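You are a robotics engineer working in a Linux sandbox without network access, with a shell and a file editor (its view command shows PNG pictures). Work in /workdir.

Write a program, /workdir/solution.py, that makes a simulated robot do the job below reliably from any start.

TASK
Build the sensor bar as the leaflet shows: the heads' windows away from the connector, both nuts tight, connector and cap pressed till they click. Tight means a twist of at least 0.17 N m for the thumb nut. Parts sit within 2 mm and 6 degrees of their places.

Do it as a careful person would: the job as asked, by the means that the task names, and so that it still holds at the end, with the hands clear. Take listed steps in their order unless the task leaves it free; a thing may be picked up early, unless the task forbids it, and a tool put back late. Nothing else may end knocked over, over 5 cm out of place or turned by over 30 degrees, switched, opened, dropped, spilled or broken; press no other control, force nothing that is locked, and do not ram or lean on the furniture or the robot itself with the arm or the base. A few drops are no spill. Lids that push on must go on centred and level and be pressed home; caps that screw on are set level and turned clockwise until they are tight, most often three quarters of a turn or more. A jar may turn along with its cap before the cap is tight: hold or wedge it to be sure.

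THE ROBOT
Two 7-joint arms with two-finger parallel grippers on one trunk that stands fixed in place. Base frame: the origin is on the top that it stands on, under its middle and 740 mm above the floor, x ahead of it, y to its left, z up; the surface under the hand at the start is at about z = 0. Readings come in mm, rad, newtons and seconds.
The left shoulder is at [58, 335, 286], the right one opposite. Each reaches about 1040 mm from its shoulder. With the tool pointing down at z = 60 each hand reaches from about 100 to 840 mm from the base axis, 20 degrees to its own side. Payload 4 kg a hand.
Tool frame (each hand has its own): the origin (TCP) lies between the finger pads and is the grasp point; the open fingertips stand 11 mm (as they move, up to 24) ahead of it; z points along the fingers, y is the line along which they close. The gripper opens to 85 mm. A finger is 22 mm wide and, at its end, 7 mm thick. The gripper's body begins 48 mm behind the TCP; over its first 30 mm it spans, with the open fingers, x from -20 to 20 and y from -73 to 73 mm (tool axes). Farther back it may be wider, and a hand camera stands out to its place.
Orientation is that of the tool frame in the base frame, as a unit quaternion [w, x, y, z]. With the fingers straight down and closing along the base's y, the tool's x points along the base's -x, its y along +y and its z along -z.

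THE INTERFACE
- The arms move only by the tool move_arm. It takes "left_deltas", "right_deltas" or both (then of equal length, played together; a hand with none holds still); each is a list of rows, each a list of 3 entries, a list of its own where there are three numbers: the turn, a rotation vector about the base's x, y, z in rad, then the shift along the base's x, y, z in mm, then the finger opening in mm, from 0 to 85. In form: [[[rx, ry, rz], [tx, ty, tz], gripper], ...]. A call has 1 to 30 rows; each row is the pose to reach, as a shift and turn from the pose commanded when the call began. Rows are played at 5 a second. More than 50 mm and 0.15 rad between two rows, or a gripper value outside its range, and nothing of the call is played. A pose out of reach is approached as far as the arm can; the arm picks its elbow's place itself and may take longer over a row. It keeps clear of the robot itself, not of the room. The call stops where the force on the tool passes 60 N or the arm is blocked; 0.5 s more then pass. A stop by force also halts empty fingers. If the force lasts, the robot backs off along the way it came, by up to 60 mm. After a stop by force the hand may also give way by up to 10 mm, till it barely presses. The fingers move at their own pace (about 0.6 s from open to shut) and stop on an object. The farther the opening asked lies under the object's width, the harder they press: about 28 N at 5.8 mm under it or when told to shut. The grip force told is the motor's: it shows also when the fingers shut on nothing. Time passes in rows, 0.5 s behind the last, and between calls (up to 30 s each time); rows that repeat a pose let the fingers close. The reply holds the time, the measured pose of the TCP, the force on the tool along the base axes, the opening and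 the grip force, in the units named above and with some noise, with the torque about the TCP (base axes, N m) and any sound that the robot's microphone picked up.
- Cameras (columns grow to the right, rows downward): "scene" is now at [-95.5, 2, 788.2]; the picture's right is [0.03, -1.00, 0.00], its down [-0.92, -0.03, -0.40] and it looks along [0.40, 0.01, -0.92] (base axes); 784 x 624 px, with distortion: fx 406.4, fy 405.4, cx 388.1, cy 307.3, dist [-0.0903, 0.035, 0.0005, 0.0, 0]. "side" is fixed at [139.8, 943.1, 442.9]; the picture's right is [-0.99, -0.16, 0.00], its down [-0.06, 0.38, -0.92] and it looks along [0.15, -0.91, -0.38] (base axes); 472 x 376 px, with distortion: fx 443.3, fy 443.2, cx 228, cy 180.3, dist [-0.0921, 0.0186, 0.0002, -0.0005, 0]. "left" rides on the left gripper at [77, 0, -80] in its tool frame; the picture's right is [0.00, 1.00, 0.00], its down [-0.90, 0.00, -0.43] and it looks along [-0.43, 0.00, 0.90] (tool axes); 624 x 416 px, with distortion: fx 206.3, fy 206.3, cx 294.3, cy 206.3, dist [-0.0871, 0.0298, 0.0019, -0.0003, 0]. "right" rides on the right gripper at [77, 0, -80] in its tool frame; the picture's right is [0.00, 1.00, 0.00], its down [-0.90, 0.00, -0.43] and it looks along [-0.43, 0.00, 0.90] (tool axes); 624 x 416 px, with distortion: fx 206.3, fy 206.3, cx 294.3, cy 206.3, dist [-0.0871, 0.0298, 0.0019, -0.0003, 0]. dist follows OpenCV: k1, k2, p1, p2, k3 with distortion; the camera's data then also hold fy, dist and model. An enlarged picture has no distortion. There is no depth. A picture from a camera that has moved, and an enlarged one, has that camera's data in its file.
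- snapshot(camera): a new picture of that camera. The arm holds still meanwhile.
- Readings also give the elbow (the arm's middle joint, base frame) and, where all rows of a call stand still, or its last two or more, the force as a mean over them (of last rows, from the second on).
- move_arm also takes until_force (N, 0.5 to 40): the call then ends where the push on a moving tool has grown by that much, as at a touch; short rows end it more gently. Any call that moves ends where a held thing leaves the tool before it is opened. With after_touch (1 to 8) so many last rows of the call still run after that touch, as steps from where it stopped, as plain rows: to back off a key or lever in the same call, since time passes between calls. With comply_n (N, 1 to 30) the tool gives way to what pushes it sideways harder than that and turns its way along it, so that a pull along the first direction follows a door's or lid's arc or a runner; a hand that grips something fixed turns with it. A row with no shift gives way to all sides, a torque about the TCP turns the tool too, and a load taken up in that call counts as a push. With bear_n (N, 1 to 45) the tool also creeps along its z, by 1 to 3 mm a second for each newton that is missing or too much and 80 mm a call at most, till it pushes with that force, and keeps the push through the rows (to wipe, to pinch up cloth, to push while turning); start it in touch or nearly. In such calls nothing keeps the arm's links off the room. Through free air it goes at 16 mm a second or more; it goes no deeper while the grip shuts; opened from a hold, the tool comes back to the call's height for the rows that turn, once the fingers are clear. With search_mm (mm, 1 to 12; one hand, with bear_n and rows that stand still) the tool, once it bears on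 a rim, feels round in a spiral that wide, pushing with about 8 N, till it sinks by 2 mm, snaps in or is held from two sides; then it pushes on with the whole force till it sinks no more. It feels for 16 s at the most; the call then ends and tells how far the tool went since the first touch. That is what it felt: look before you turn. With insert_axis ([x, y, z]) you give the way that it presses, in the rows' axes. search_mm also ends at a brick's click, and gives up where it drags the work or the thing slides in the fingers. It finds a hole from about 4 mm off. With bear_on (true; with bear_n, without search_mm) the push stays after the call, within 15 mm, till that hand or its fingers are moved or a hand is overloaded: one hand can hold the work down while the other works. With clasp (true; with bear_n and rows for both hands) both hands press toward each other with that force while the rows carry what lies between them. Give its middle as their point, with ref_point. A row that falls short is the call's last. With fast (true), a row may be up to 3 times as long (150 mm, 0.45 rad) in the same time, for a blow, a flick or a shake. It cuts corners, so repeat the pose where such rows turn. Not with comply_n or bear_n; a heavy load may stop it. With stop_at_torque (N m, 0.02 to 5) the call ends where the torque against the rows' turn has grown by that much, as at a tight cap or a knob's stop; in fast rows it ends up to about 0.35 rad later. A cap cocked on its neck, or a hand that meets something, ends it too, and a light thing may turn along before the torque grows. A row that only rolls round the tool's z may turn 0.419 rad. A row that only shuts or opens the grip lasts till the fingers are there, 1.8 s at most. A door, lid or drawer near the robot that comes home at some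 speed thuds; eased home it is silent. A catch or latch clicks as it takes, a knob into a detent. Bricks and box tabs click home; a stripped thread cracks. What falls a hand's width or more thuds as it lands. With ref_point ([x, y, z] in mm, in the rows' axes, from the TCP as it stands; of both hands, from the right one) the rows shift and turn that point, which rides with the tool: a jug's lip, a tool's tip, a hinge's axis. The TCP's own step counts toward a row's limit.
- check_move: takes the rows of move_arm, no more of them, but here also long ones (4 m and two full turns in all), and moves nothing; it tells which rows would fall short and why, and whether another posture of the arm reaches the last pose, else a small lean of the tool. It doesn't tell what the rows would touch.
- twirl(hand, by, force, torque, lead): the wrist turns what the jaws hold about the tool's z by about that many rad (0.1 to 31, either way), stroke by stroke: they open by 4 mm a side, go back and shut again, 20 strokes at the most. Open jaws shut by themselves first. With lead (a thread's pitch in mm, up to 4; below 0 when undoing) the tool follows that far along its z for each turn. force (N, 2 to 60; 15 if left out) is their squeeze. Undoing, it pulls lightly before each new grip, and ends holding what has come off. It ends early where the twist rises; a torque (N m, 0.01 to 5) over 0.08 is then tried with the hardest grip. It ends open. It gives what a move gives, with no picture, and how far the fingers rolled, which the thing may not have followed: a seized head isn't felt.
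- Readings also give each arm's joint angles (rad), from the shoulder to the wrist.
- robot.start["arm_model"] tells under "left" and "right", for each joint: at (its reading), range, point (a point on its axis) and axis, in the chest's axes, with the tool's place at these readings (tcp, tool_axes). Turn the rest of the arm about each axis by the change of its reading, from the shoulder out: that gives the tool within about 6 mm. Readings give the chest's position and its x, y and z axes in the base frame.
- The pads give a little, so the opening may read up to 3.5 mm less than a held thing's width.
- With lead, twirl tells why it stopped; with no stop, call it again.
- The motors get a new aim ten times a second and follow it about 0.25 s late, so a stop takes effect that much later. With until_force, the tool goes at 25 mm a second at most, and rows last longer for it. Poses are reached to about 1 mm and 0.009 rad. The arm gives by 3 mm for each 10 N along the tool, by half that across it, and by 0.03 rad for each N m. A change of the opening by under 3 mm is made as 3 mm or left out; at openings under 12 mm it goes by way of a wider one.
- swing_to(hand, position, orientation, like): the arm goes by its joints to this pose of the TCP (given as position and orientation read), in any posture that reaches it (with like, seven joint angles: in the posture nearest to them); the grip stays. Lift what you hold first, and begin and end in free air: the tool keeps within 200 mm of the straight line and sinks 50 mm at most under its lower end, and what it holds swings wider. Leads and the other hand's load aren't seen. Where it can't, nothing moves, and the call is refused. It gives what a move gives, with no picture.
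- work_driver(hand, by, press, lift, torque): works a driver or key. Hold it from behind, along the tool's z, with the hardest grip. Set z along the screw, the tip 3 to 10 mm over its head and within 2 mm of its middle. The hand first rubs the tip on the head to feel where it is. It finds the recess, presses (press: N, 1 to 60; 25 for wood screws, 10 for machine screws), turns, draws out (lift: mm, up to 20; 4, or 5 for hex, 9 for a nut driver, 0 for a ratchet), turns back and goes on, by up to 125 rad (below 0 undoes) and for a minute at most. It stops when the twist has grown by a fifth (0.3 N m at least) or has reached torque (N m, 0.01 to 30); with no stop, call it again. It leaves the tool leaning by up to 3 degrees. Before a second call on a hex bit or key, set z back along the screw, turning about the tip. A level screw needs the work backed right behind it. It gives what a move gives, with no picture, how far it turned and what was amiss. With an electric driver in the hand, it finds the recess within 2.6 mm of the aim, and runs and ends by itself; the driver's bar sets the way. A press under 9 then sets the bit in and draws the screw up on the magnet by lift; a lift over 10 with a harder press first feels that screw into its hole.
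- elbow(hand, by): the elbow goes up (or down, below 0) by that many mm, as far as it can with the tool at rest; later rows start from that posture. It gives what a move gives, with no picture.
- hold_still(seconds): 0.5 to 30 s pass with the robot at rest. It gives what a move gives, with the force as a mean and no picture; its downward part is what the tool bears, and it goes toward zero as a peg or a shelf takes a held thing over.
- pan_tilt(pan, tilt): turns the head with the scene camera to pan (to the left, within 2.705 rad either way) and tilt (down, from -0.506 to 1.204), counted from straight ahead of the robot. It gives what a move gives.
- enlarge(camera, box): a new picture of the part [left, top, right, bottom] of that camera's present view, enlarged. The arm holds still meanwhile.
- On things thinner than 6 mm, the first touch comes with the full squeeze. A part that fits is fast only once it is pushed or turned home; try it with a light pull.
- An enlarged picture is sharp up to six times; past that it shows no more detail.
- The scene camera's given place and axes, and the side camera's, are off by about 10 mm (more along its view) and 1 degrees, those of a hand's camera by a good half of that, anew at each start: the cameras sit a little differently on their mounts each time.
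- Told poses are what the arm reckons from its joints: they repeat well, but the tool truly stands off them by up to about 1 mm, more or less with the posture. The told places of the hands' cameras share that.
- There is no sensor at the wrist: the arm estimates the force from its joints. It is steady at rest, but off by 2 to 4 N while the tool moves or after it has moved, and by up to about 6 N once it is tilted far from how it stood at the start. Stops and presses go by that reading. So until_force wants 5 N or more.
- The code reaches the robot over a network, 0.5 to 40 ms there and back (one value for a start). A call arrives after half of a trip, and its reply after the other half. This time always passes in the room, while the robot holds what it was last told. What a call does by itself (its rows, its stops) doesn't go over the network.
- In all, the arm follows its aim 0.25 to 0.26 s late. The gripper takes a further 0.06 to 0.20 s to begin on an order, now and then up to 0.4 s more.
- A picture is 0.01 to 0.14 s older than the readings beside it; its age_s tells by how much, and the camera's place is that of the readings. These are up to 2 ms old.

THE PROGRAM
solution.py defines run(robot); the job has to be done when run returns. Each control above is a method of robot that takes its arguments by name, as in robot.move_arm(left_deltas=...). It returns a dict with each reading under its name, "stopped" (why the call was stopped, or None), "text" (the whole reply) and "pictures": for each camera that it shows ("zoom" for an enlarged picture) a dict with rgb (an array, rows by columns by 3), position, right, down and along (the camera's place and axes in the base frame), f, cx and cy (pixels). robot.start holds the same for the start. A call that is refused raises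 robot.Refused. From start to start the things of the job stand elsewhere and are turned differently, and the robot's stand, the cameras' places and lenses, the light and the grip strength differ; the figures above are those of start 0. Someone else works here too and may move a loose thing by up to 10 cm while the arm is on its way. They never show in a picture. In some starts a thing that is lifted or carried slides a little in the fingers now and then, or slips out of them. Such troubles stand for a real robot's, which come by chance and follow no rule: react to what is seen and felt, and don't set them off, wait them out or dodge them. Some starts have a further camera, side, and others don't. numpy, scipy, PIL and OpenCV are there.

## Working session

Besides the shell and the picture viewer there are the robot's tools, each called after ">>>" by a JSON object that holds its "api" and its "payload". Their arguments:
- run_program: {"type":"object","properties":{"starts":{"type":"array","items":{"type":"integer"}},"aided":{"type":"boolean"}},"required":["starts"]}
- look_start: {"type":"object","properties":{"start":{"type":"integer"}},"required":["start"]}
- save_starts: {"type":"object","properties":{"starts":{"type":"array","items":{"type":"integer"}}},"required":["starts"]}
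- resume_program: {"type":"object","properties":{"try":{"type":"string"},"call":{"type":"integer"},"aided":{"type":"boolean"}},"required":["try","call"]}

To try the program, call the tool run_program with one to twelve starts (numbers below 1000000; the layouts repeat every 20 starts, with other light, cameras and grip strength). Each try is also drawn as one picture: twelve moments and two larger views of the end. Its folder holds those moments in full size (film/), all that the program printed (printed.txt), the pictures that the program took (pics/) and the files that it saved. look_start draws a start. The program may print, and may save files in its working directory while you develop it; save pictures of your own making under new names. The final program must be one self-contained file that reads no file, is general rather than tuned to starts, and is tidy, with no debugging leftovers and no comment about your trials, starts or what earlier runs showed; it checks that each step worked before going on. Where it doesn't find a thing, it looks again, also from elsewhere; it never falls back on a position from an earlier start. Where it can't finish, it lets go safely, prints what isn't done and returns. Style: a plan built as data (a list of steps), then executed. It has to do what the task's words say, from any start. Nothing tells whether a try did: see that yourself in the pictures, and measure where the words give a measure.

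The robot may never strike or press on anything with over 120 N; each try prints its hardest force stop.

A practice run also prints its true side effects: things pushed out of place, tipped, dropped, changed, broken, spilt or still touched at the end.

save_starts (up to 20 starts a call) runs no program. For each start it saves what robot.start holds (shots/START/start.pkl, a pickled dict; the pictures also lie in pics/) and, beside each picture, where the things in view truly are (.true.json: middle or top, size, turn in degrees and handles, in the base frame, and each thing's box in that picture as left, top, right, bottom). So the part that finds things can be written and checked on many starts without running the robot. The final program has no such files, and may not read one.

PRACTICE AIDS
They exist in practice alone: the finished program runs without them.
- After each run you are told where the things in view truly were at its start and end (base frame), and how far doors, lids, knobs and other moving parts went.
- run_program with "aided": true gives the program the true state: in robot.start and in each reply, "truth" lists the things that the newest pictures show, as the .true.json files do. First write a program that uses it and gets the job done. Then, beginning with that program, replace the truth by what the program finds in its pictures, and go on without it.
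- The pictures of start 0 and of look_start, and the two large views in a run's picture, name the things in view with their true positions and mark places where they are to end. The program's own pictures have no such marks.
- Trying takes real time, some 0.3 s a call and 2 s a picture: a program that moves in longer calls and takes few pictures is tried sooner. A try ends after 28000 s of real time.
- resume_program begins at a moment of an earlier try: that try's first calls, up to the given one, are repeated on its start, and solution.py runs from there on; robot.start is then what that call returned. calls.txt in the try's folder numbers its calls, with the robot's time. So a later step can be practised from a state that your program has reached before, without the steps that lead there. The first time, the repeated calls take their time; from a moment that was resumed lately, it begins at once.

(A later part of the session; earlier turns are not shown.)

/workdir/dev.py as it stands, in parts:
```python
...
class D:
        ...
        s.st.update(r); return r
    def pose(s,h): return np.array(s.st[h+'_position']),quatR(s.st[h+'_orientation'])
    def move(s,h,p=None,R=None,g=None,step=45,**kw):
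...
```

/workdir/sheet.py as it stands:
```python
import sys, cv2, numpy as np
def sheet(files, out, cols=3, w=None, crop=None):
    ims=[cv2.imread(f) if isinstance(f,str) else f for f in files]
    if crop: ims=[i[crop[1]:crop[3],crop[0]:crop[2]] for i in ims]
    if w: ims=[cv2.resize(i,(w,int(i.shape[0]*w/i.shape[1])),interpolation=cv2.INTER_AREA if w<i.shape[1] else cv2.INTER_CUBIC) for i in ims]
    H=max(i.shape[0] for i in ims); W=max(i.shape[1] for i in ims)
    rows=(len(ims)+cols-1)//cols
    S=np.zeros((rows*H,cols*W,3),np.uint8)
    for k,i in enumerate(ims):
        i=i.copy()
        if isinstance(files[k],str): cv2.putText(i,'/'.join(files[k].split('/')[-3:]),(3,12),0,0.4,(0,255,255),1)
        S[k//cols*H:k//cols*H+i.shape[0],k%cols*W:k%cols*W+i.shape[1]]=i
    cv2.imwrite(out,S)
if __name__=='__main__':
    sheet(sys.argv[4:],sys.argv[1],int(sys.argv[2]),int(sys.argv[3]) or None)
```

View /workdir/v/a.png

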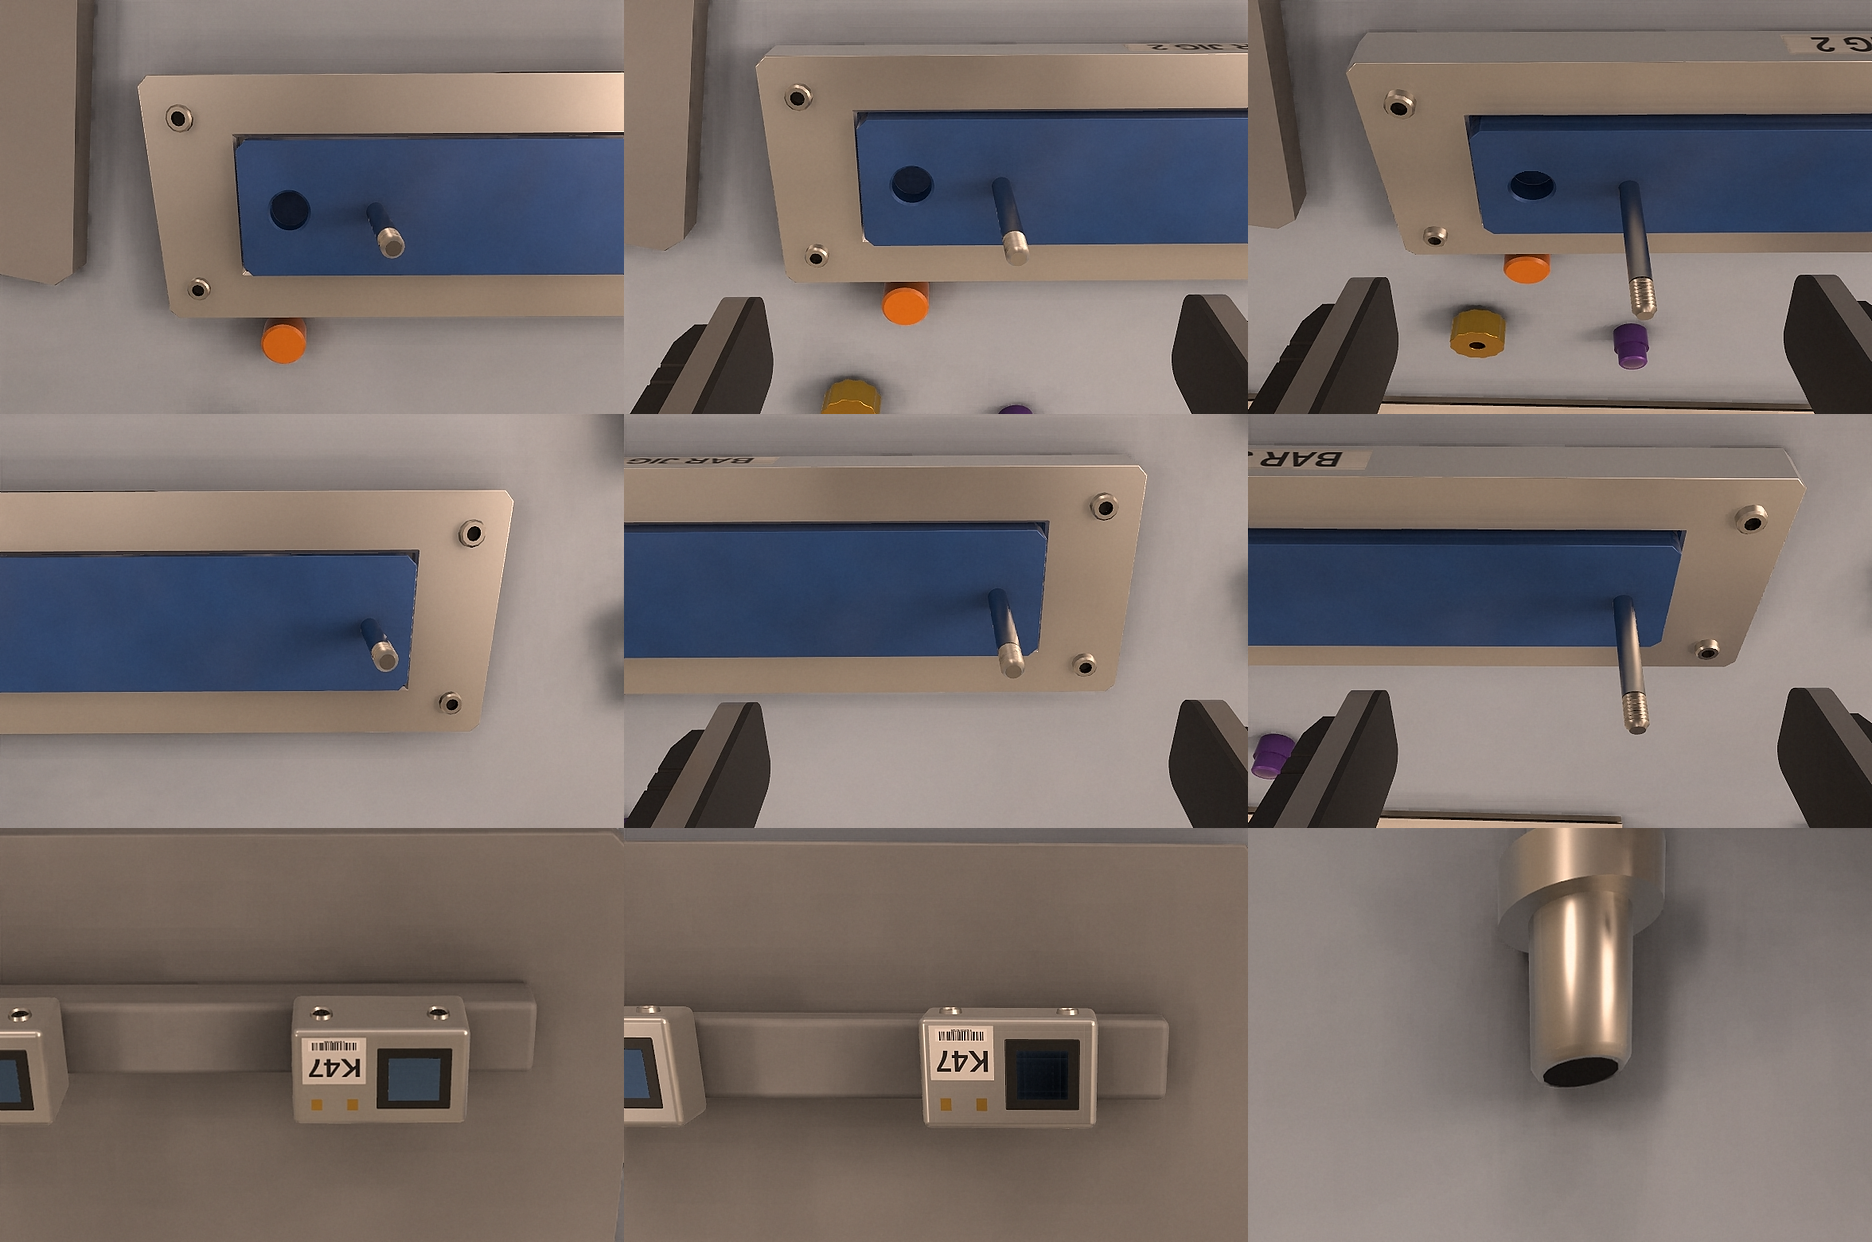

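View /workdir/v/b.png

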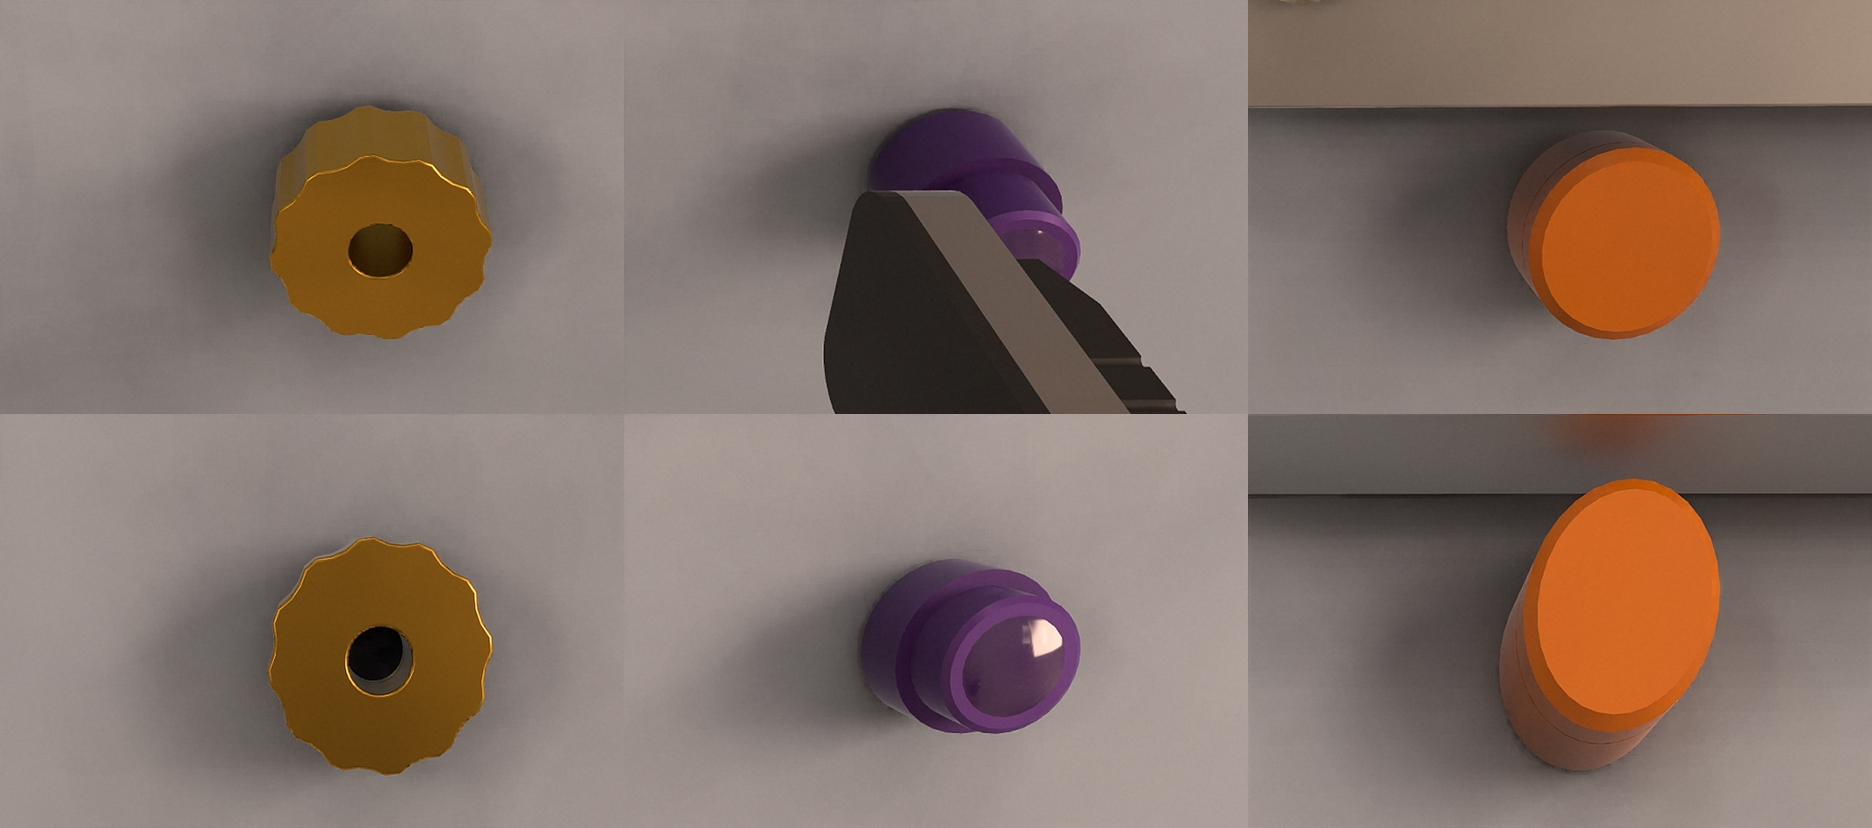

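View /workdir/v/c.png

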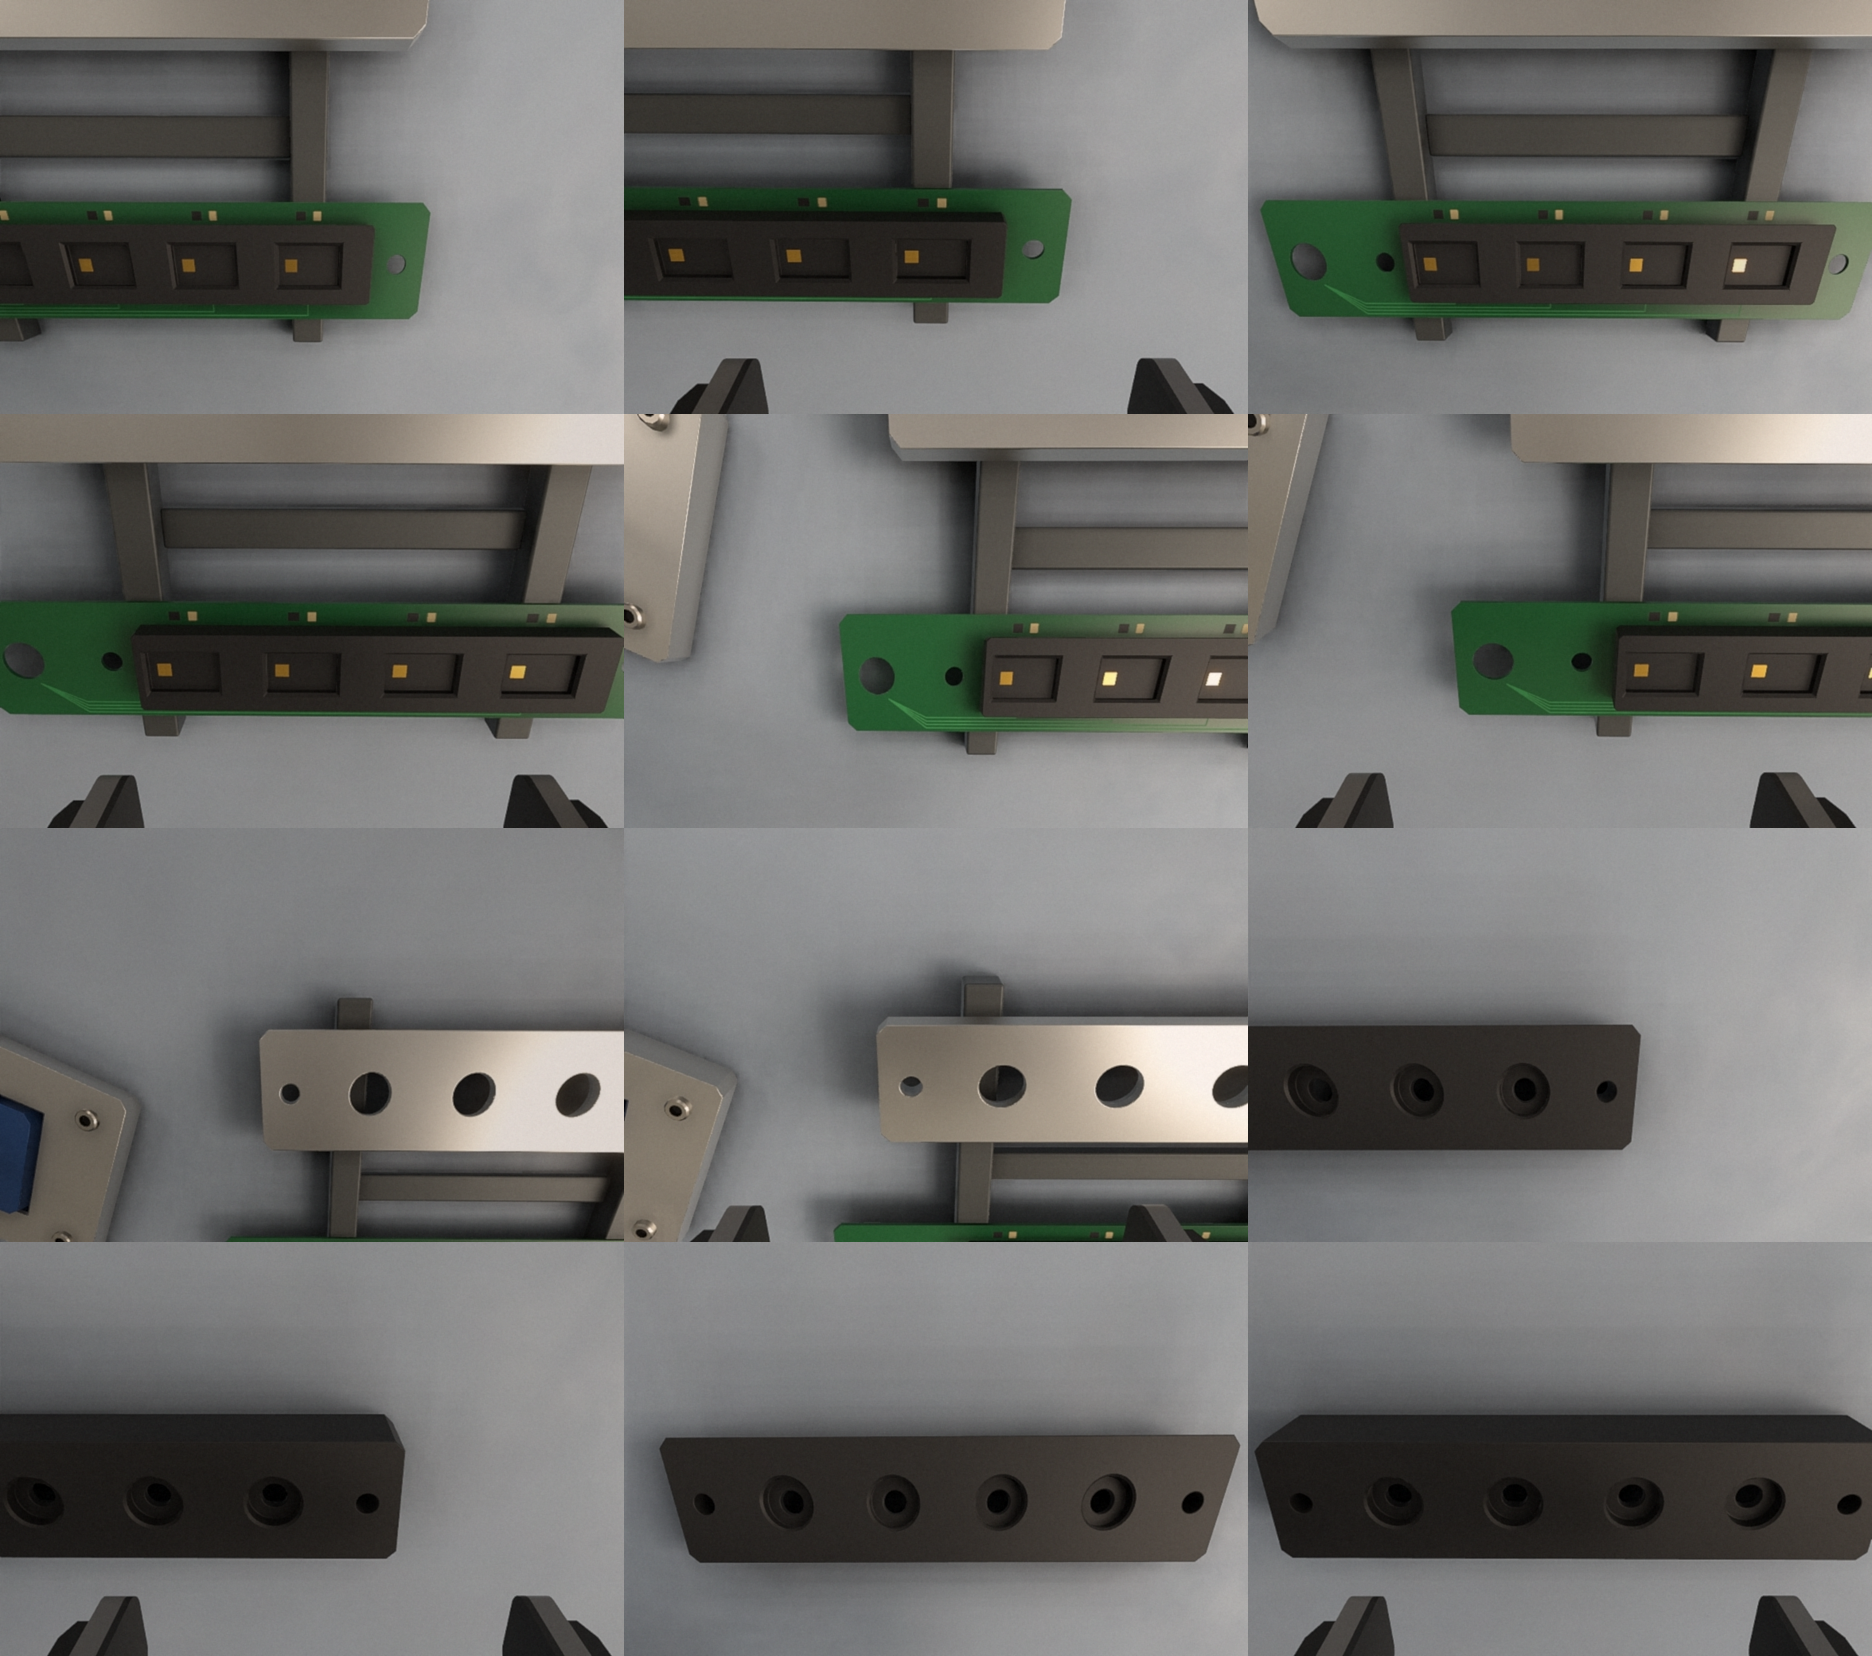

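```bash
cd /workdir; cat > geo.py <<'EOF'
import numpy as np, cv2, pickle
from scipy.spatial.transform import Rotation as Rot
from scipy.optimize import least_squares
def camR(p): 
    R=np.stack([p['right'],p['down'],p['along']],1); u,_,v=np.linalg.svd(R); return u@v
class Cam:
    def __init__(s,pic,e=np.zeros(6)):
        R=camR(pic); s.p=pic['position']+R@e[:3]; s.R=R@Rot.from_rotvec(e[3:]).as_matrix(); s.f=pic['f']; s.c=np.array([pic['cx'],pic['cy']]); s.rgb=pic['rgb']
    def proj(s,P):
        q=(np.asarray(P,float)-s.p)@s.R; return s.c+s.f*q[...,:2]/q[...,2:]
    def hit(s,uv,z):
        uv=np.asarray(uv,float); d=np.concatenate([(uv-s.c)/s.f,np.ones(uv.shape[:-1]+(1,))],-1)@s.R.T
        return s.p+d*((z-s.p[2])/d[...,2])[...,None]
    def ortho(s,c,z,hu,hv,res,yaw=0):
        a=np.arange(-hu,hu+1e-6,res); b=np.arange(-hv,hv+1e-6,res); A,B=np.meshgrid(a,-b)
        P=np.stack([c[0]+A*np.cos(yaw)-B*np.sin(yaw),c[1]+A*np.sin(yaw)+B*np.cos(yaw),A*0+z],-1)
        uv=s.proj(P).astype(np.float32)
        return cv2.remap(s.rgb,uv[...,0],uv[...,1],cv2.INTER_CUBIC),P
def grid(im,hu,hv,res,step=5):
    im=np.ascontiguousarray(im[...,::-1])
    for a in np.arange(-(hu//step)*step,hu,step):
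        x=int(round((a+hu)/res)); cv2.line(im,(x,0),(x,6),(0,255,255),1); 
        if a%(2*step)==0: cv2.putText(im,'%g'%a,(x-8,18),0,.35,(0,255,255),1)
        for b in np.arange(-(hv//step)*step,hv,step):
            y=int(round((hv-b)/res)); cv2.drawMarker(im,(x,y),(0,255,255),cv2.MARKER_CROSS,3)
    for b in np.arange(-(hv//step)*step,hv,step):
        y=int(round((hv-b)/res)); cv2.putText(im,'%g'%b,(2,y+4),0,.35,(0,255,255),1)
    return im
def dot(cam,P,r=7):
    im,G=cam.ortho(P,P[2],r,r,0.1); uv=cam.proj(G)
    if uv.min()<0 or uv[...,0].max()>623 or uv[...,1].max()>413: return None
    g=im.astype(float).mean(-1); lo=np.percentile(g,1); hi=np.median(g)
    m=(g<lo+0.4*(hi-lo)).astype(np.uint8); n,lab,st,ce=cv2.connectedComponentsWithStats(m)
    best=None
    for i in range(1,n):
        a=st[i,4]*0.01
        if 6<a<25 and abs(st[i,2]-st[i,3])<10 and st[i,4]>0.68*st[i,2]*st[i,3]: best=i
    if best is None: return None
    return cam.proj(G[lab==best].mean(0)),st[best,4]*0.01
EOF
cat > ba.py <<'EOF'
from geo import *
L=pickle.load(open('runs/005_start0/log.pkl','rb'))
from sheet import sheet
ims=[]
for l in L[:2]+L[2:3]:
    im,_=Cam(l['pic']).ortho([315,50],20,150,50,.2,-np.pi/2); ims.append(grid(im,150,50,.2,10))
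sheet(ims,'v/a.png',1)
EOF
python3 ba.py
```

```text
(no output)
```

View /workdir/v/a.png

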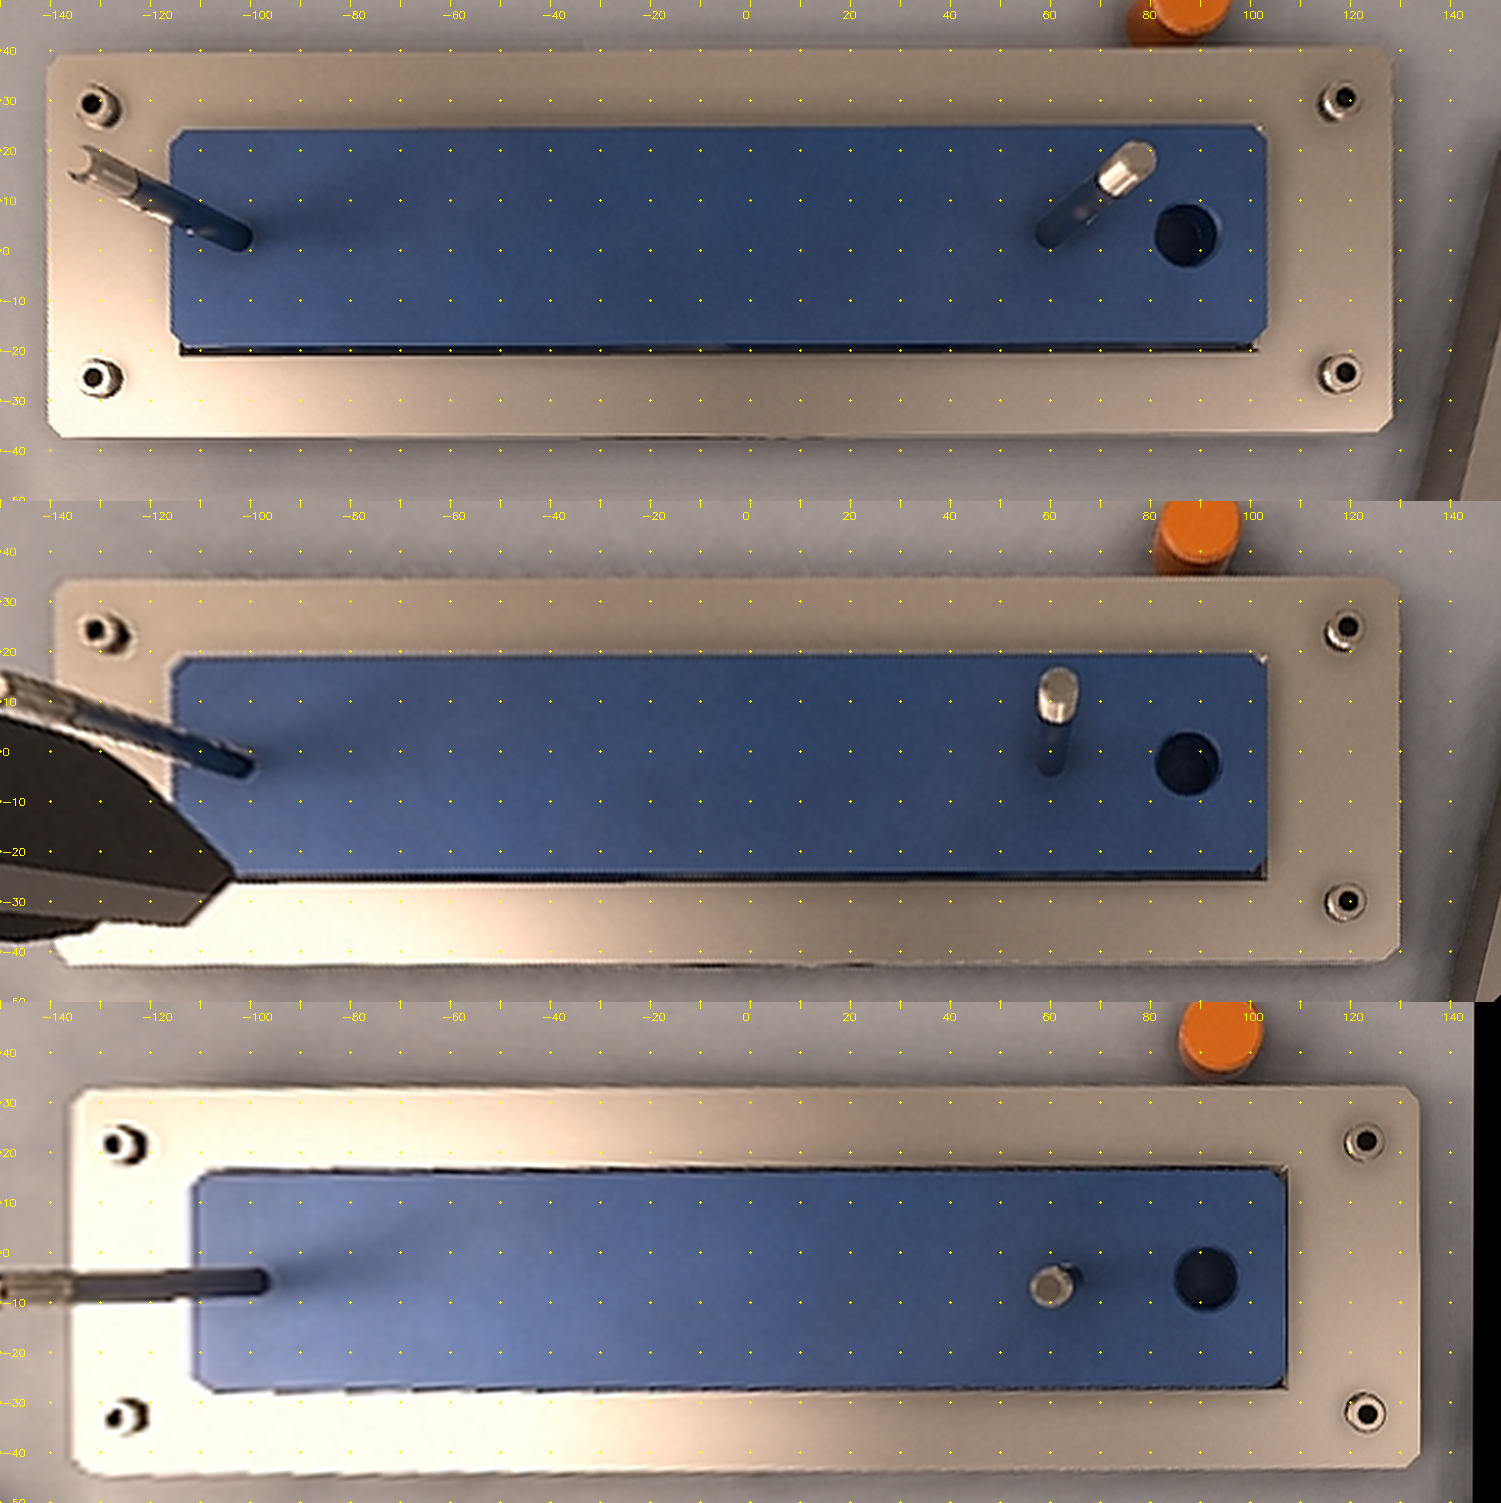

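```bash
cd /workdir; cat > ba.py <<'EOF'
from geo import *
np.set_printoptions(precision=3,suppress=True,linewidth=150)
L=pickle.load(open('runs/005_start0/log.pkl','rb'))
E={}
for h in('right','left'):
    V=[l for l in L if l['cam']==h and l['tag'].startswith('jig')]
    X=np.array([[315+a*27.5,50+b*125,20.] for a in(-1,1) for b in(-1,1)]); e=np.zeros(6)
    for it,r in enumerate((14,6,6)):
        obs=[]
        for i,l in enumerate(V):
            c=Cam(l['pic'],e)
            for k in range(4):
                d=dot(c,X[k],r)
                if d: obs.append((i,k,d[0],d[1]))
        def res(x):
            cs=[Cam(l['pic'],x[:6]) for l in V]; P=x[6:].reshape(4,3)
            return np.concatenate([(cs[i].proj(P[k])-uv)*np.linalg.norm(cs[i].p-P[k])/cs[i].f for i,k,uv,a in obs])
        s=least_squares(res,np.r_[e,X.ravel()],loss='soft_l1',f_scale=.2); e=s.x[:6]; X=s.x[6:].reshape(4,3)
    print(h,len(obs),e[:3],np.degrees(e[3:]),'rms',np.sqrt((s.fun**2).mean()),'area',np.median([o[3] for o in obs])); print(X-[315,50,0])
    print(np.sqrt(np.diag(np.linalg.inv(s.jac.T@s.jac)))*0.1)
    for i in range(len(V)): print(i,np.array([s.fun[2*j:2*j+2] for j,o in enumerate(obs) if o[0]==i]).ravel())
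    E[h]=e
pickle.dump(E,open('E5.pkl','wb'))
EOF
python3 ba.py
```

```text
right 46 [-6.33  -1.856 -3.057] [0.011 0.056 0.229] rms 0.12748967761993366 area 11.91
[[ -27.5   -127.392   18.161]
 [ -27.523  128.848   18.056]
 [  28.466 -127.354   18.322]
 [  28.52   128.836   18.203]]
[0.077 0.092 0.106 0.    0.    0.    0.055 0.066 0.135 0.056 0.068 0.146 0.066 0.062 0.137 0.068 0.061 0.13 ]
0 [ 0.048 -0.137  0.107 -0.037  0.05  -0.148  0.063 -0.014]
1 [-0.115  0.166 -0.077  0.277  0.148 -0.018]
2 [ 0.129  0.069  0.089 -0.172  0.003 -0.028  0.095 -0.062]
3 [ 0.044  0.207  0.    -0.086 -0.003  0.178]
4 [-0.274  0.062 -0.03   0.113 -0.191  0.068 -0.105  0.148]
5 [ 0.037  0.074  0.016 -0.074 -0.024  0.162  0.094 -0.03 ]
6 [ 0.219  0.132 -0.008 -0.042  0.244  0.253  0.13  -0.076]
7 [ 0.079 -0.353 -0.042 -0.217  0.021 -0.256 -0.057 -0.171]
8 [-0.077  0.095 -0.268  0.025  0.003 -0.063 -0.308 -0.05 ]
9 [-0.113 -0.025 -0.053  0.022]
10 [ 0.046 -0.038  0.087 -0.102]
11 [-0.083 -0.121 -0.058 -0.119]
12 [ 0.099 -0.05   0.055 -0.087]
13 [-0.033  0.199 -0.046  0.081]
14 [-0.097  0.221 -0.054  0.151]
left 44 [-4.105 -5.879 -2.454] [ 0.373 -0.347 -0.037] rms 0.24375267590565403 area 9.425
[[ -28.088 -126.484   17.946]
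 [ -28.084  128.932   18.026]
 [  27.63  -126.439   18.009]
 [  27.845  128.978   18.005]]
[0.092 0.113 0.132 0.    0.    0.    0.065 0.081 0.167 0.067 0.09  0.18  0.075 0.085 0.176 0.087 0.087 0.21 ]
0 [0.013 0.44  0.132 0.53  0.028 0.41  0.174 0.44 ]
1 [-0.042  0.073  0.263  0.058 -0.085  0.125  0.312  0.12 ]
2 [-0.232  0.399 -0.246  0.186 -0.364  0.476 -0.187  0.153]
3 [-0.111  0.132  0.043  0.166 -0.04   0.042]
4 [ 0.066 -0.008 -0.042  0.001  0.045 -0.112 -0.088 -0.037]
5 [-0.206 -0.408 -0.42  -0.372 -0.238 -0.377 -0.361 -0.446]
6 [-0.012  0.07  -0.22  -0.009 -0.152  0.073]
7 [-0.021 -0.04   0.056 -0.001]
8 [ 0.069 -0.032  0.188 -0.172  0.147 -0.073  0.253 -0.192]
9 [ 0.135 -0.016  0.194  0.011]
10 [-0.062 -0.169 -0.072 -0.238]
11 [ 0.41  -0.241  0.449 -0.312]
12 [ 0.091 -0.21   0.061 -0.064]
13 [-0.333  0.094 -0.343  0.086]
14 [ 0.624 -0.443  0.433 -0.47 ]
```

```bash
cd /workdir; cat > m1.py <<'EOF'
from geo import *
from sheet import sheet
L=pickle.load(open('runs/005_start0/log.pkl','rb')); E=pickle.load(open('E5.pkl','rb'))
def O(tag,h,k,c,z,hu,hv,res,yaw,step=5):
    l=[l for l in L if l['cam']==h and l['tag']==tag][k]
    im,_=Cam(l['pic'],E[h]).ortho(c,z,hu,hv,res,np.radians(yaw)); 
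    im=(255*(im/255.)**.7).astype(np.uint8)
    im=grid(im,hu,hv,res,step); cv2.putText(im,f'{tag} {k} z={z}',(30,40),0,.5,(0,0,255),1); return im
if __name__=='__main__':
    J=[315.5,50.7]
    sheet([O('jigend','right',k,[J[0],J[1]-90],z,50,25,.12,-90) for k,z in((0,18),(2,18),(0,60),(2,60))]+[O('jigend','right',k,[J[0],J[1]+90],z,50,25,.12,-90) for k,z in((3,18),(5,18),(3,60),(5,60))],'v/a.png',2)
    sheet([O('board','left',k,[286,346],z,112,25,.125,-65) for k,z in((2,14),(3,14),(2,22),(3,22))],'v/b.png',1)
EOF
python3 m1.py
```

```text
(no output)
```

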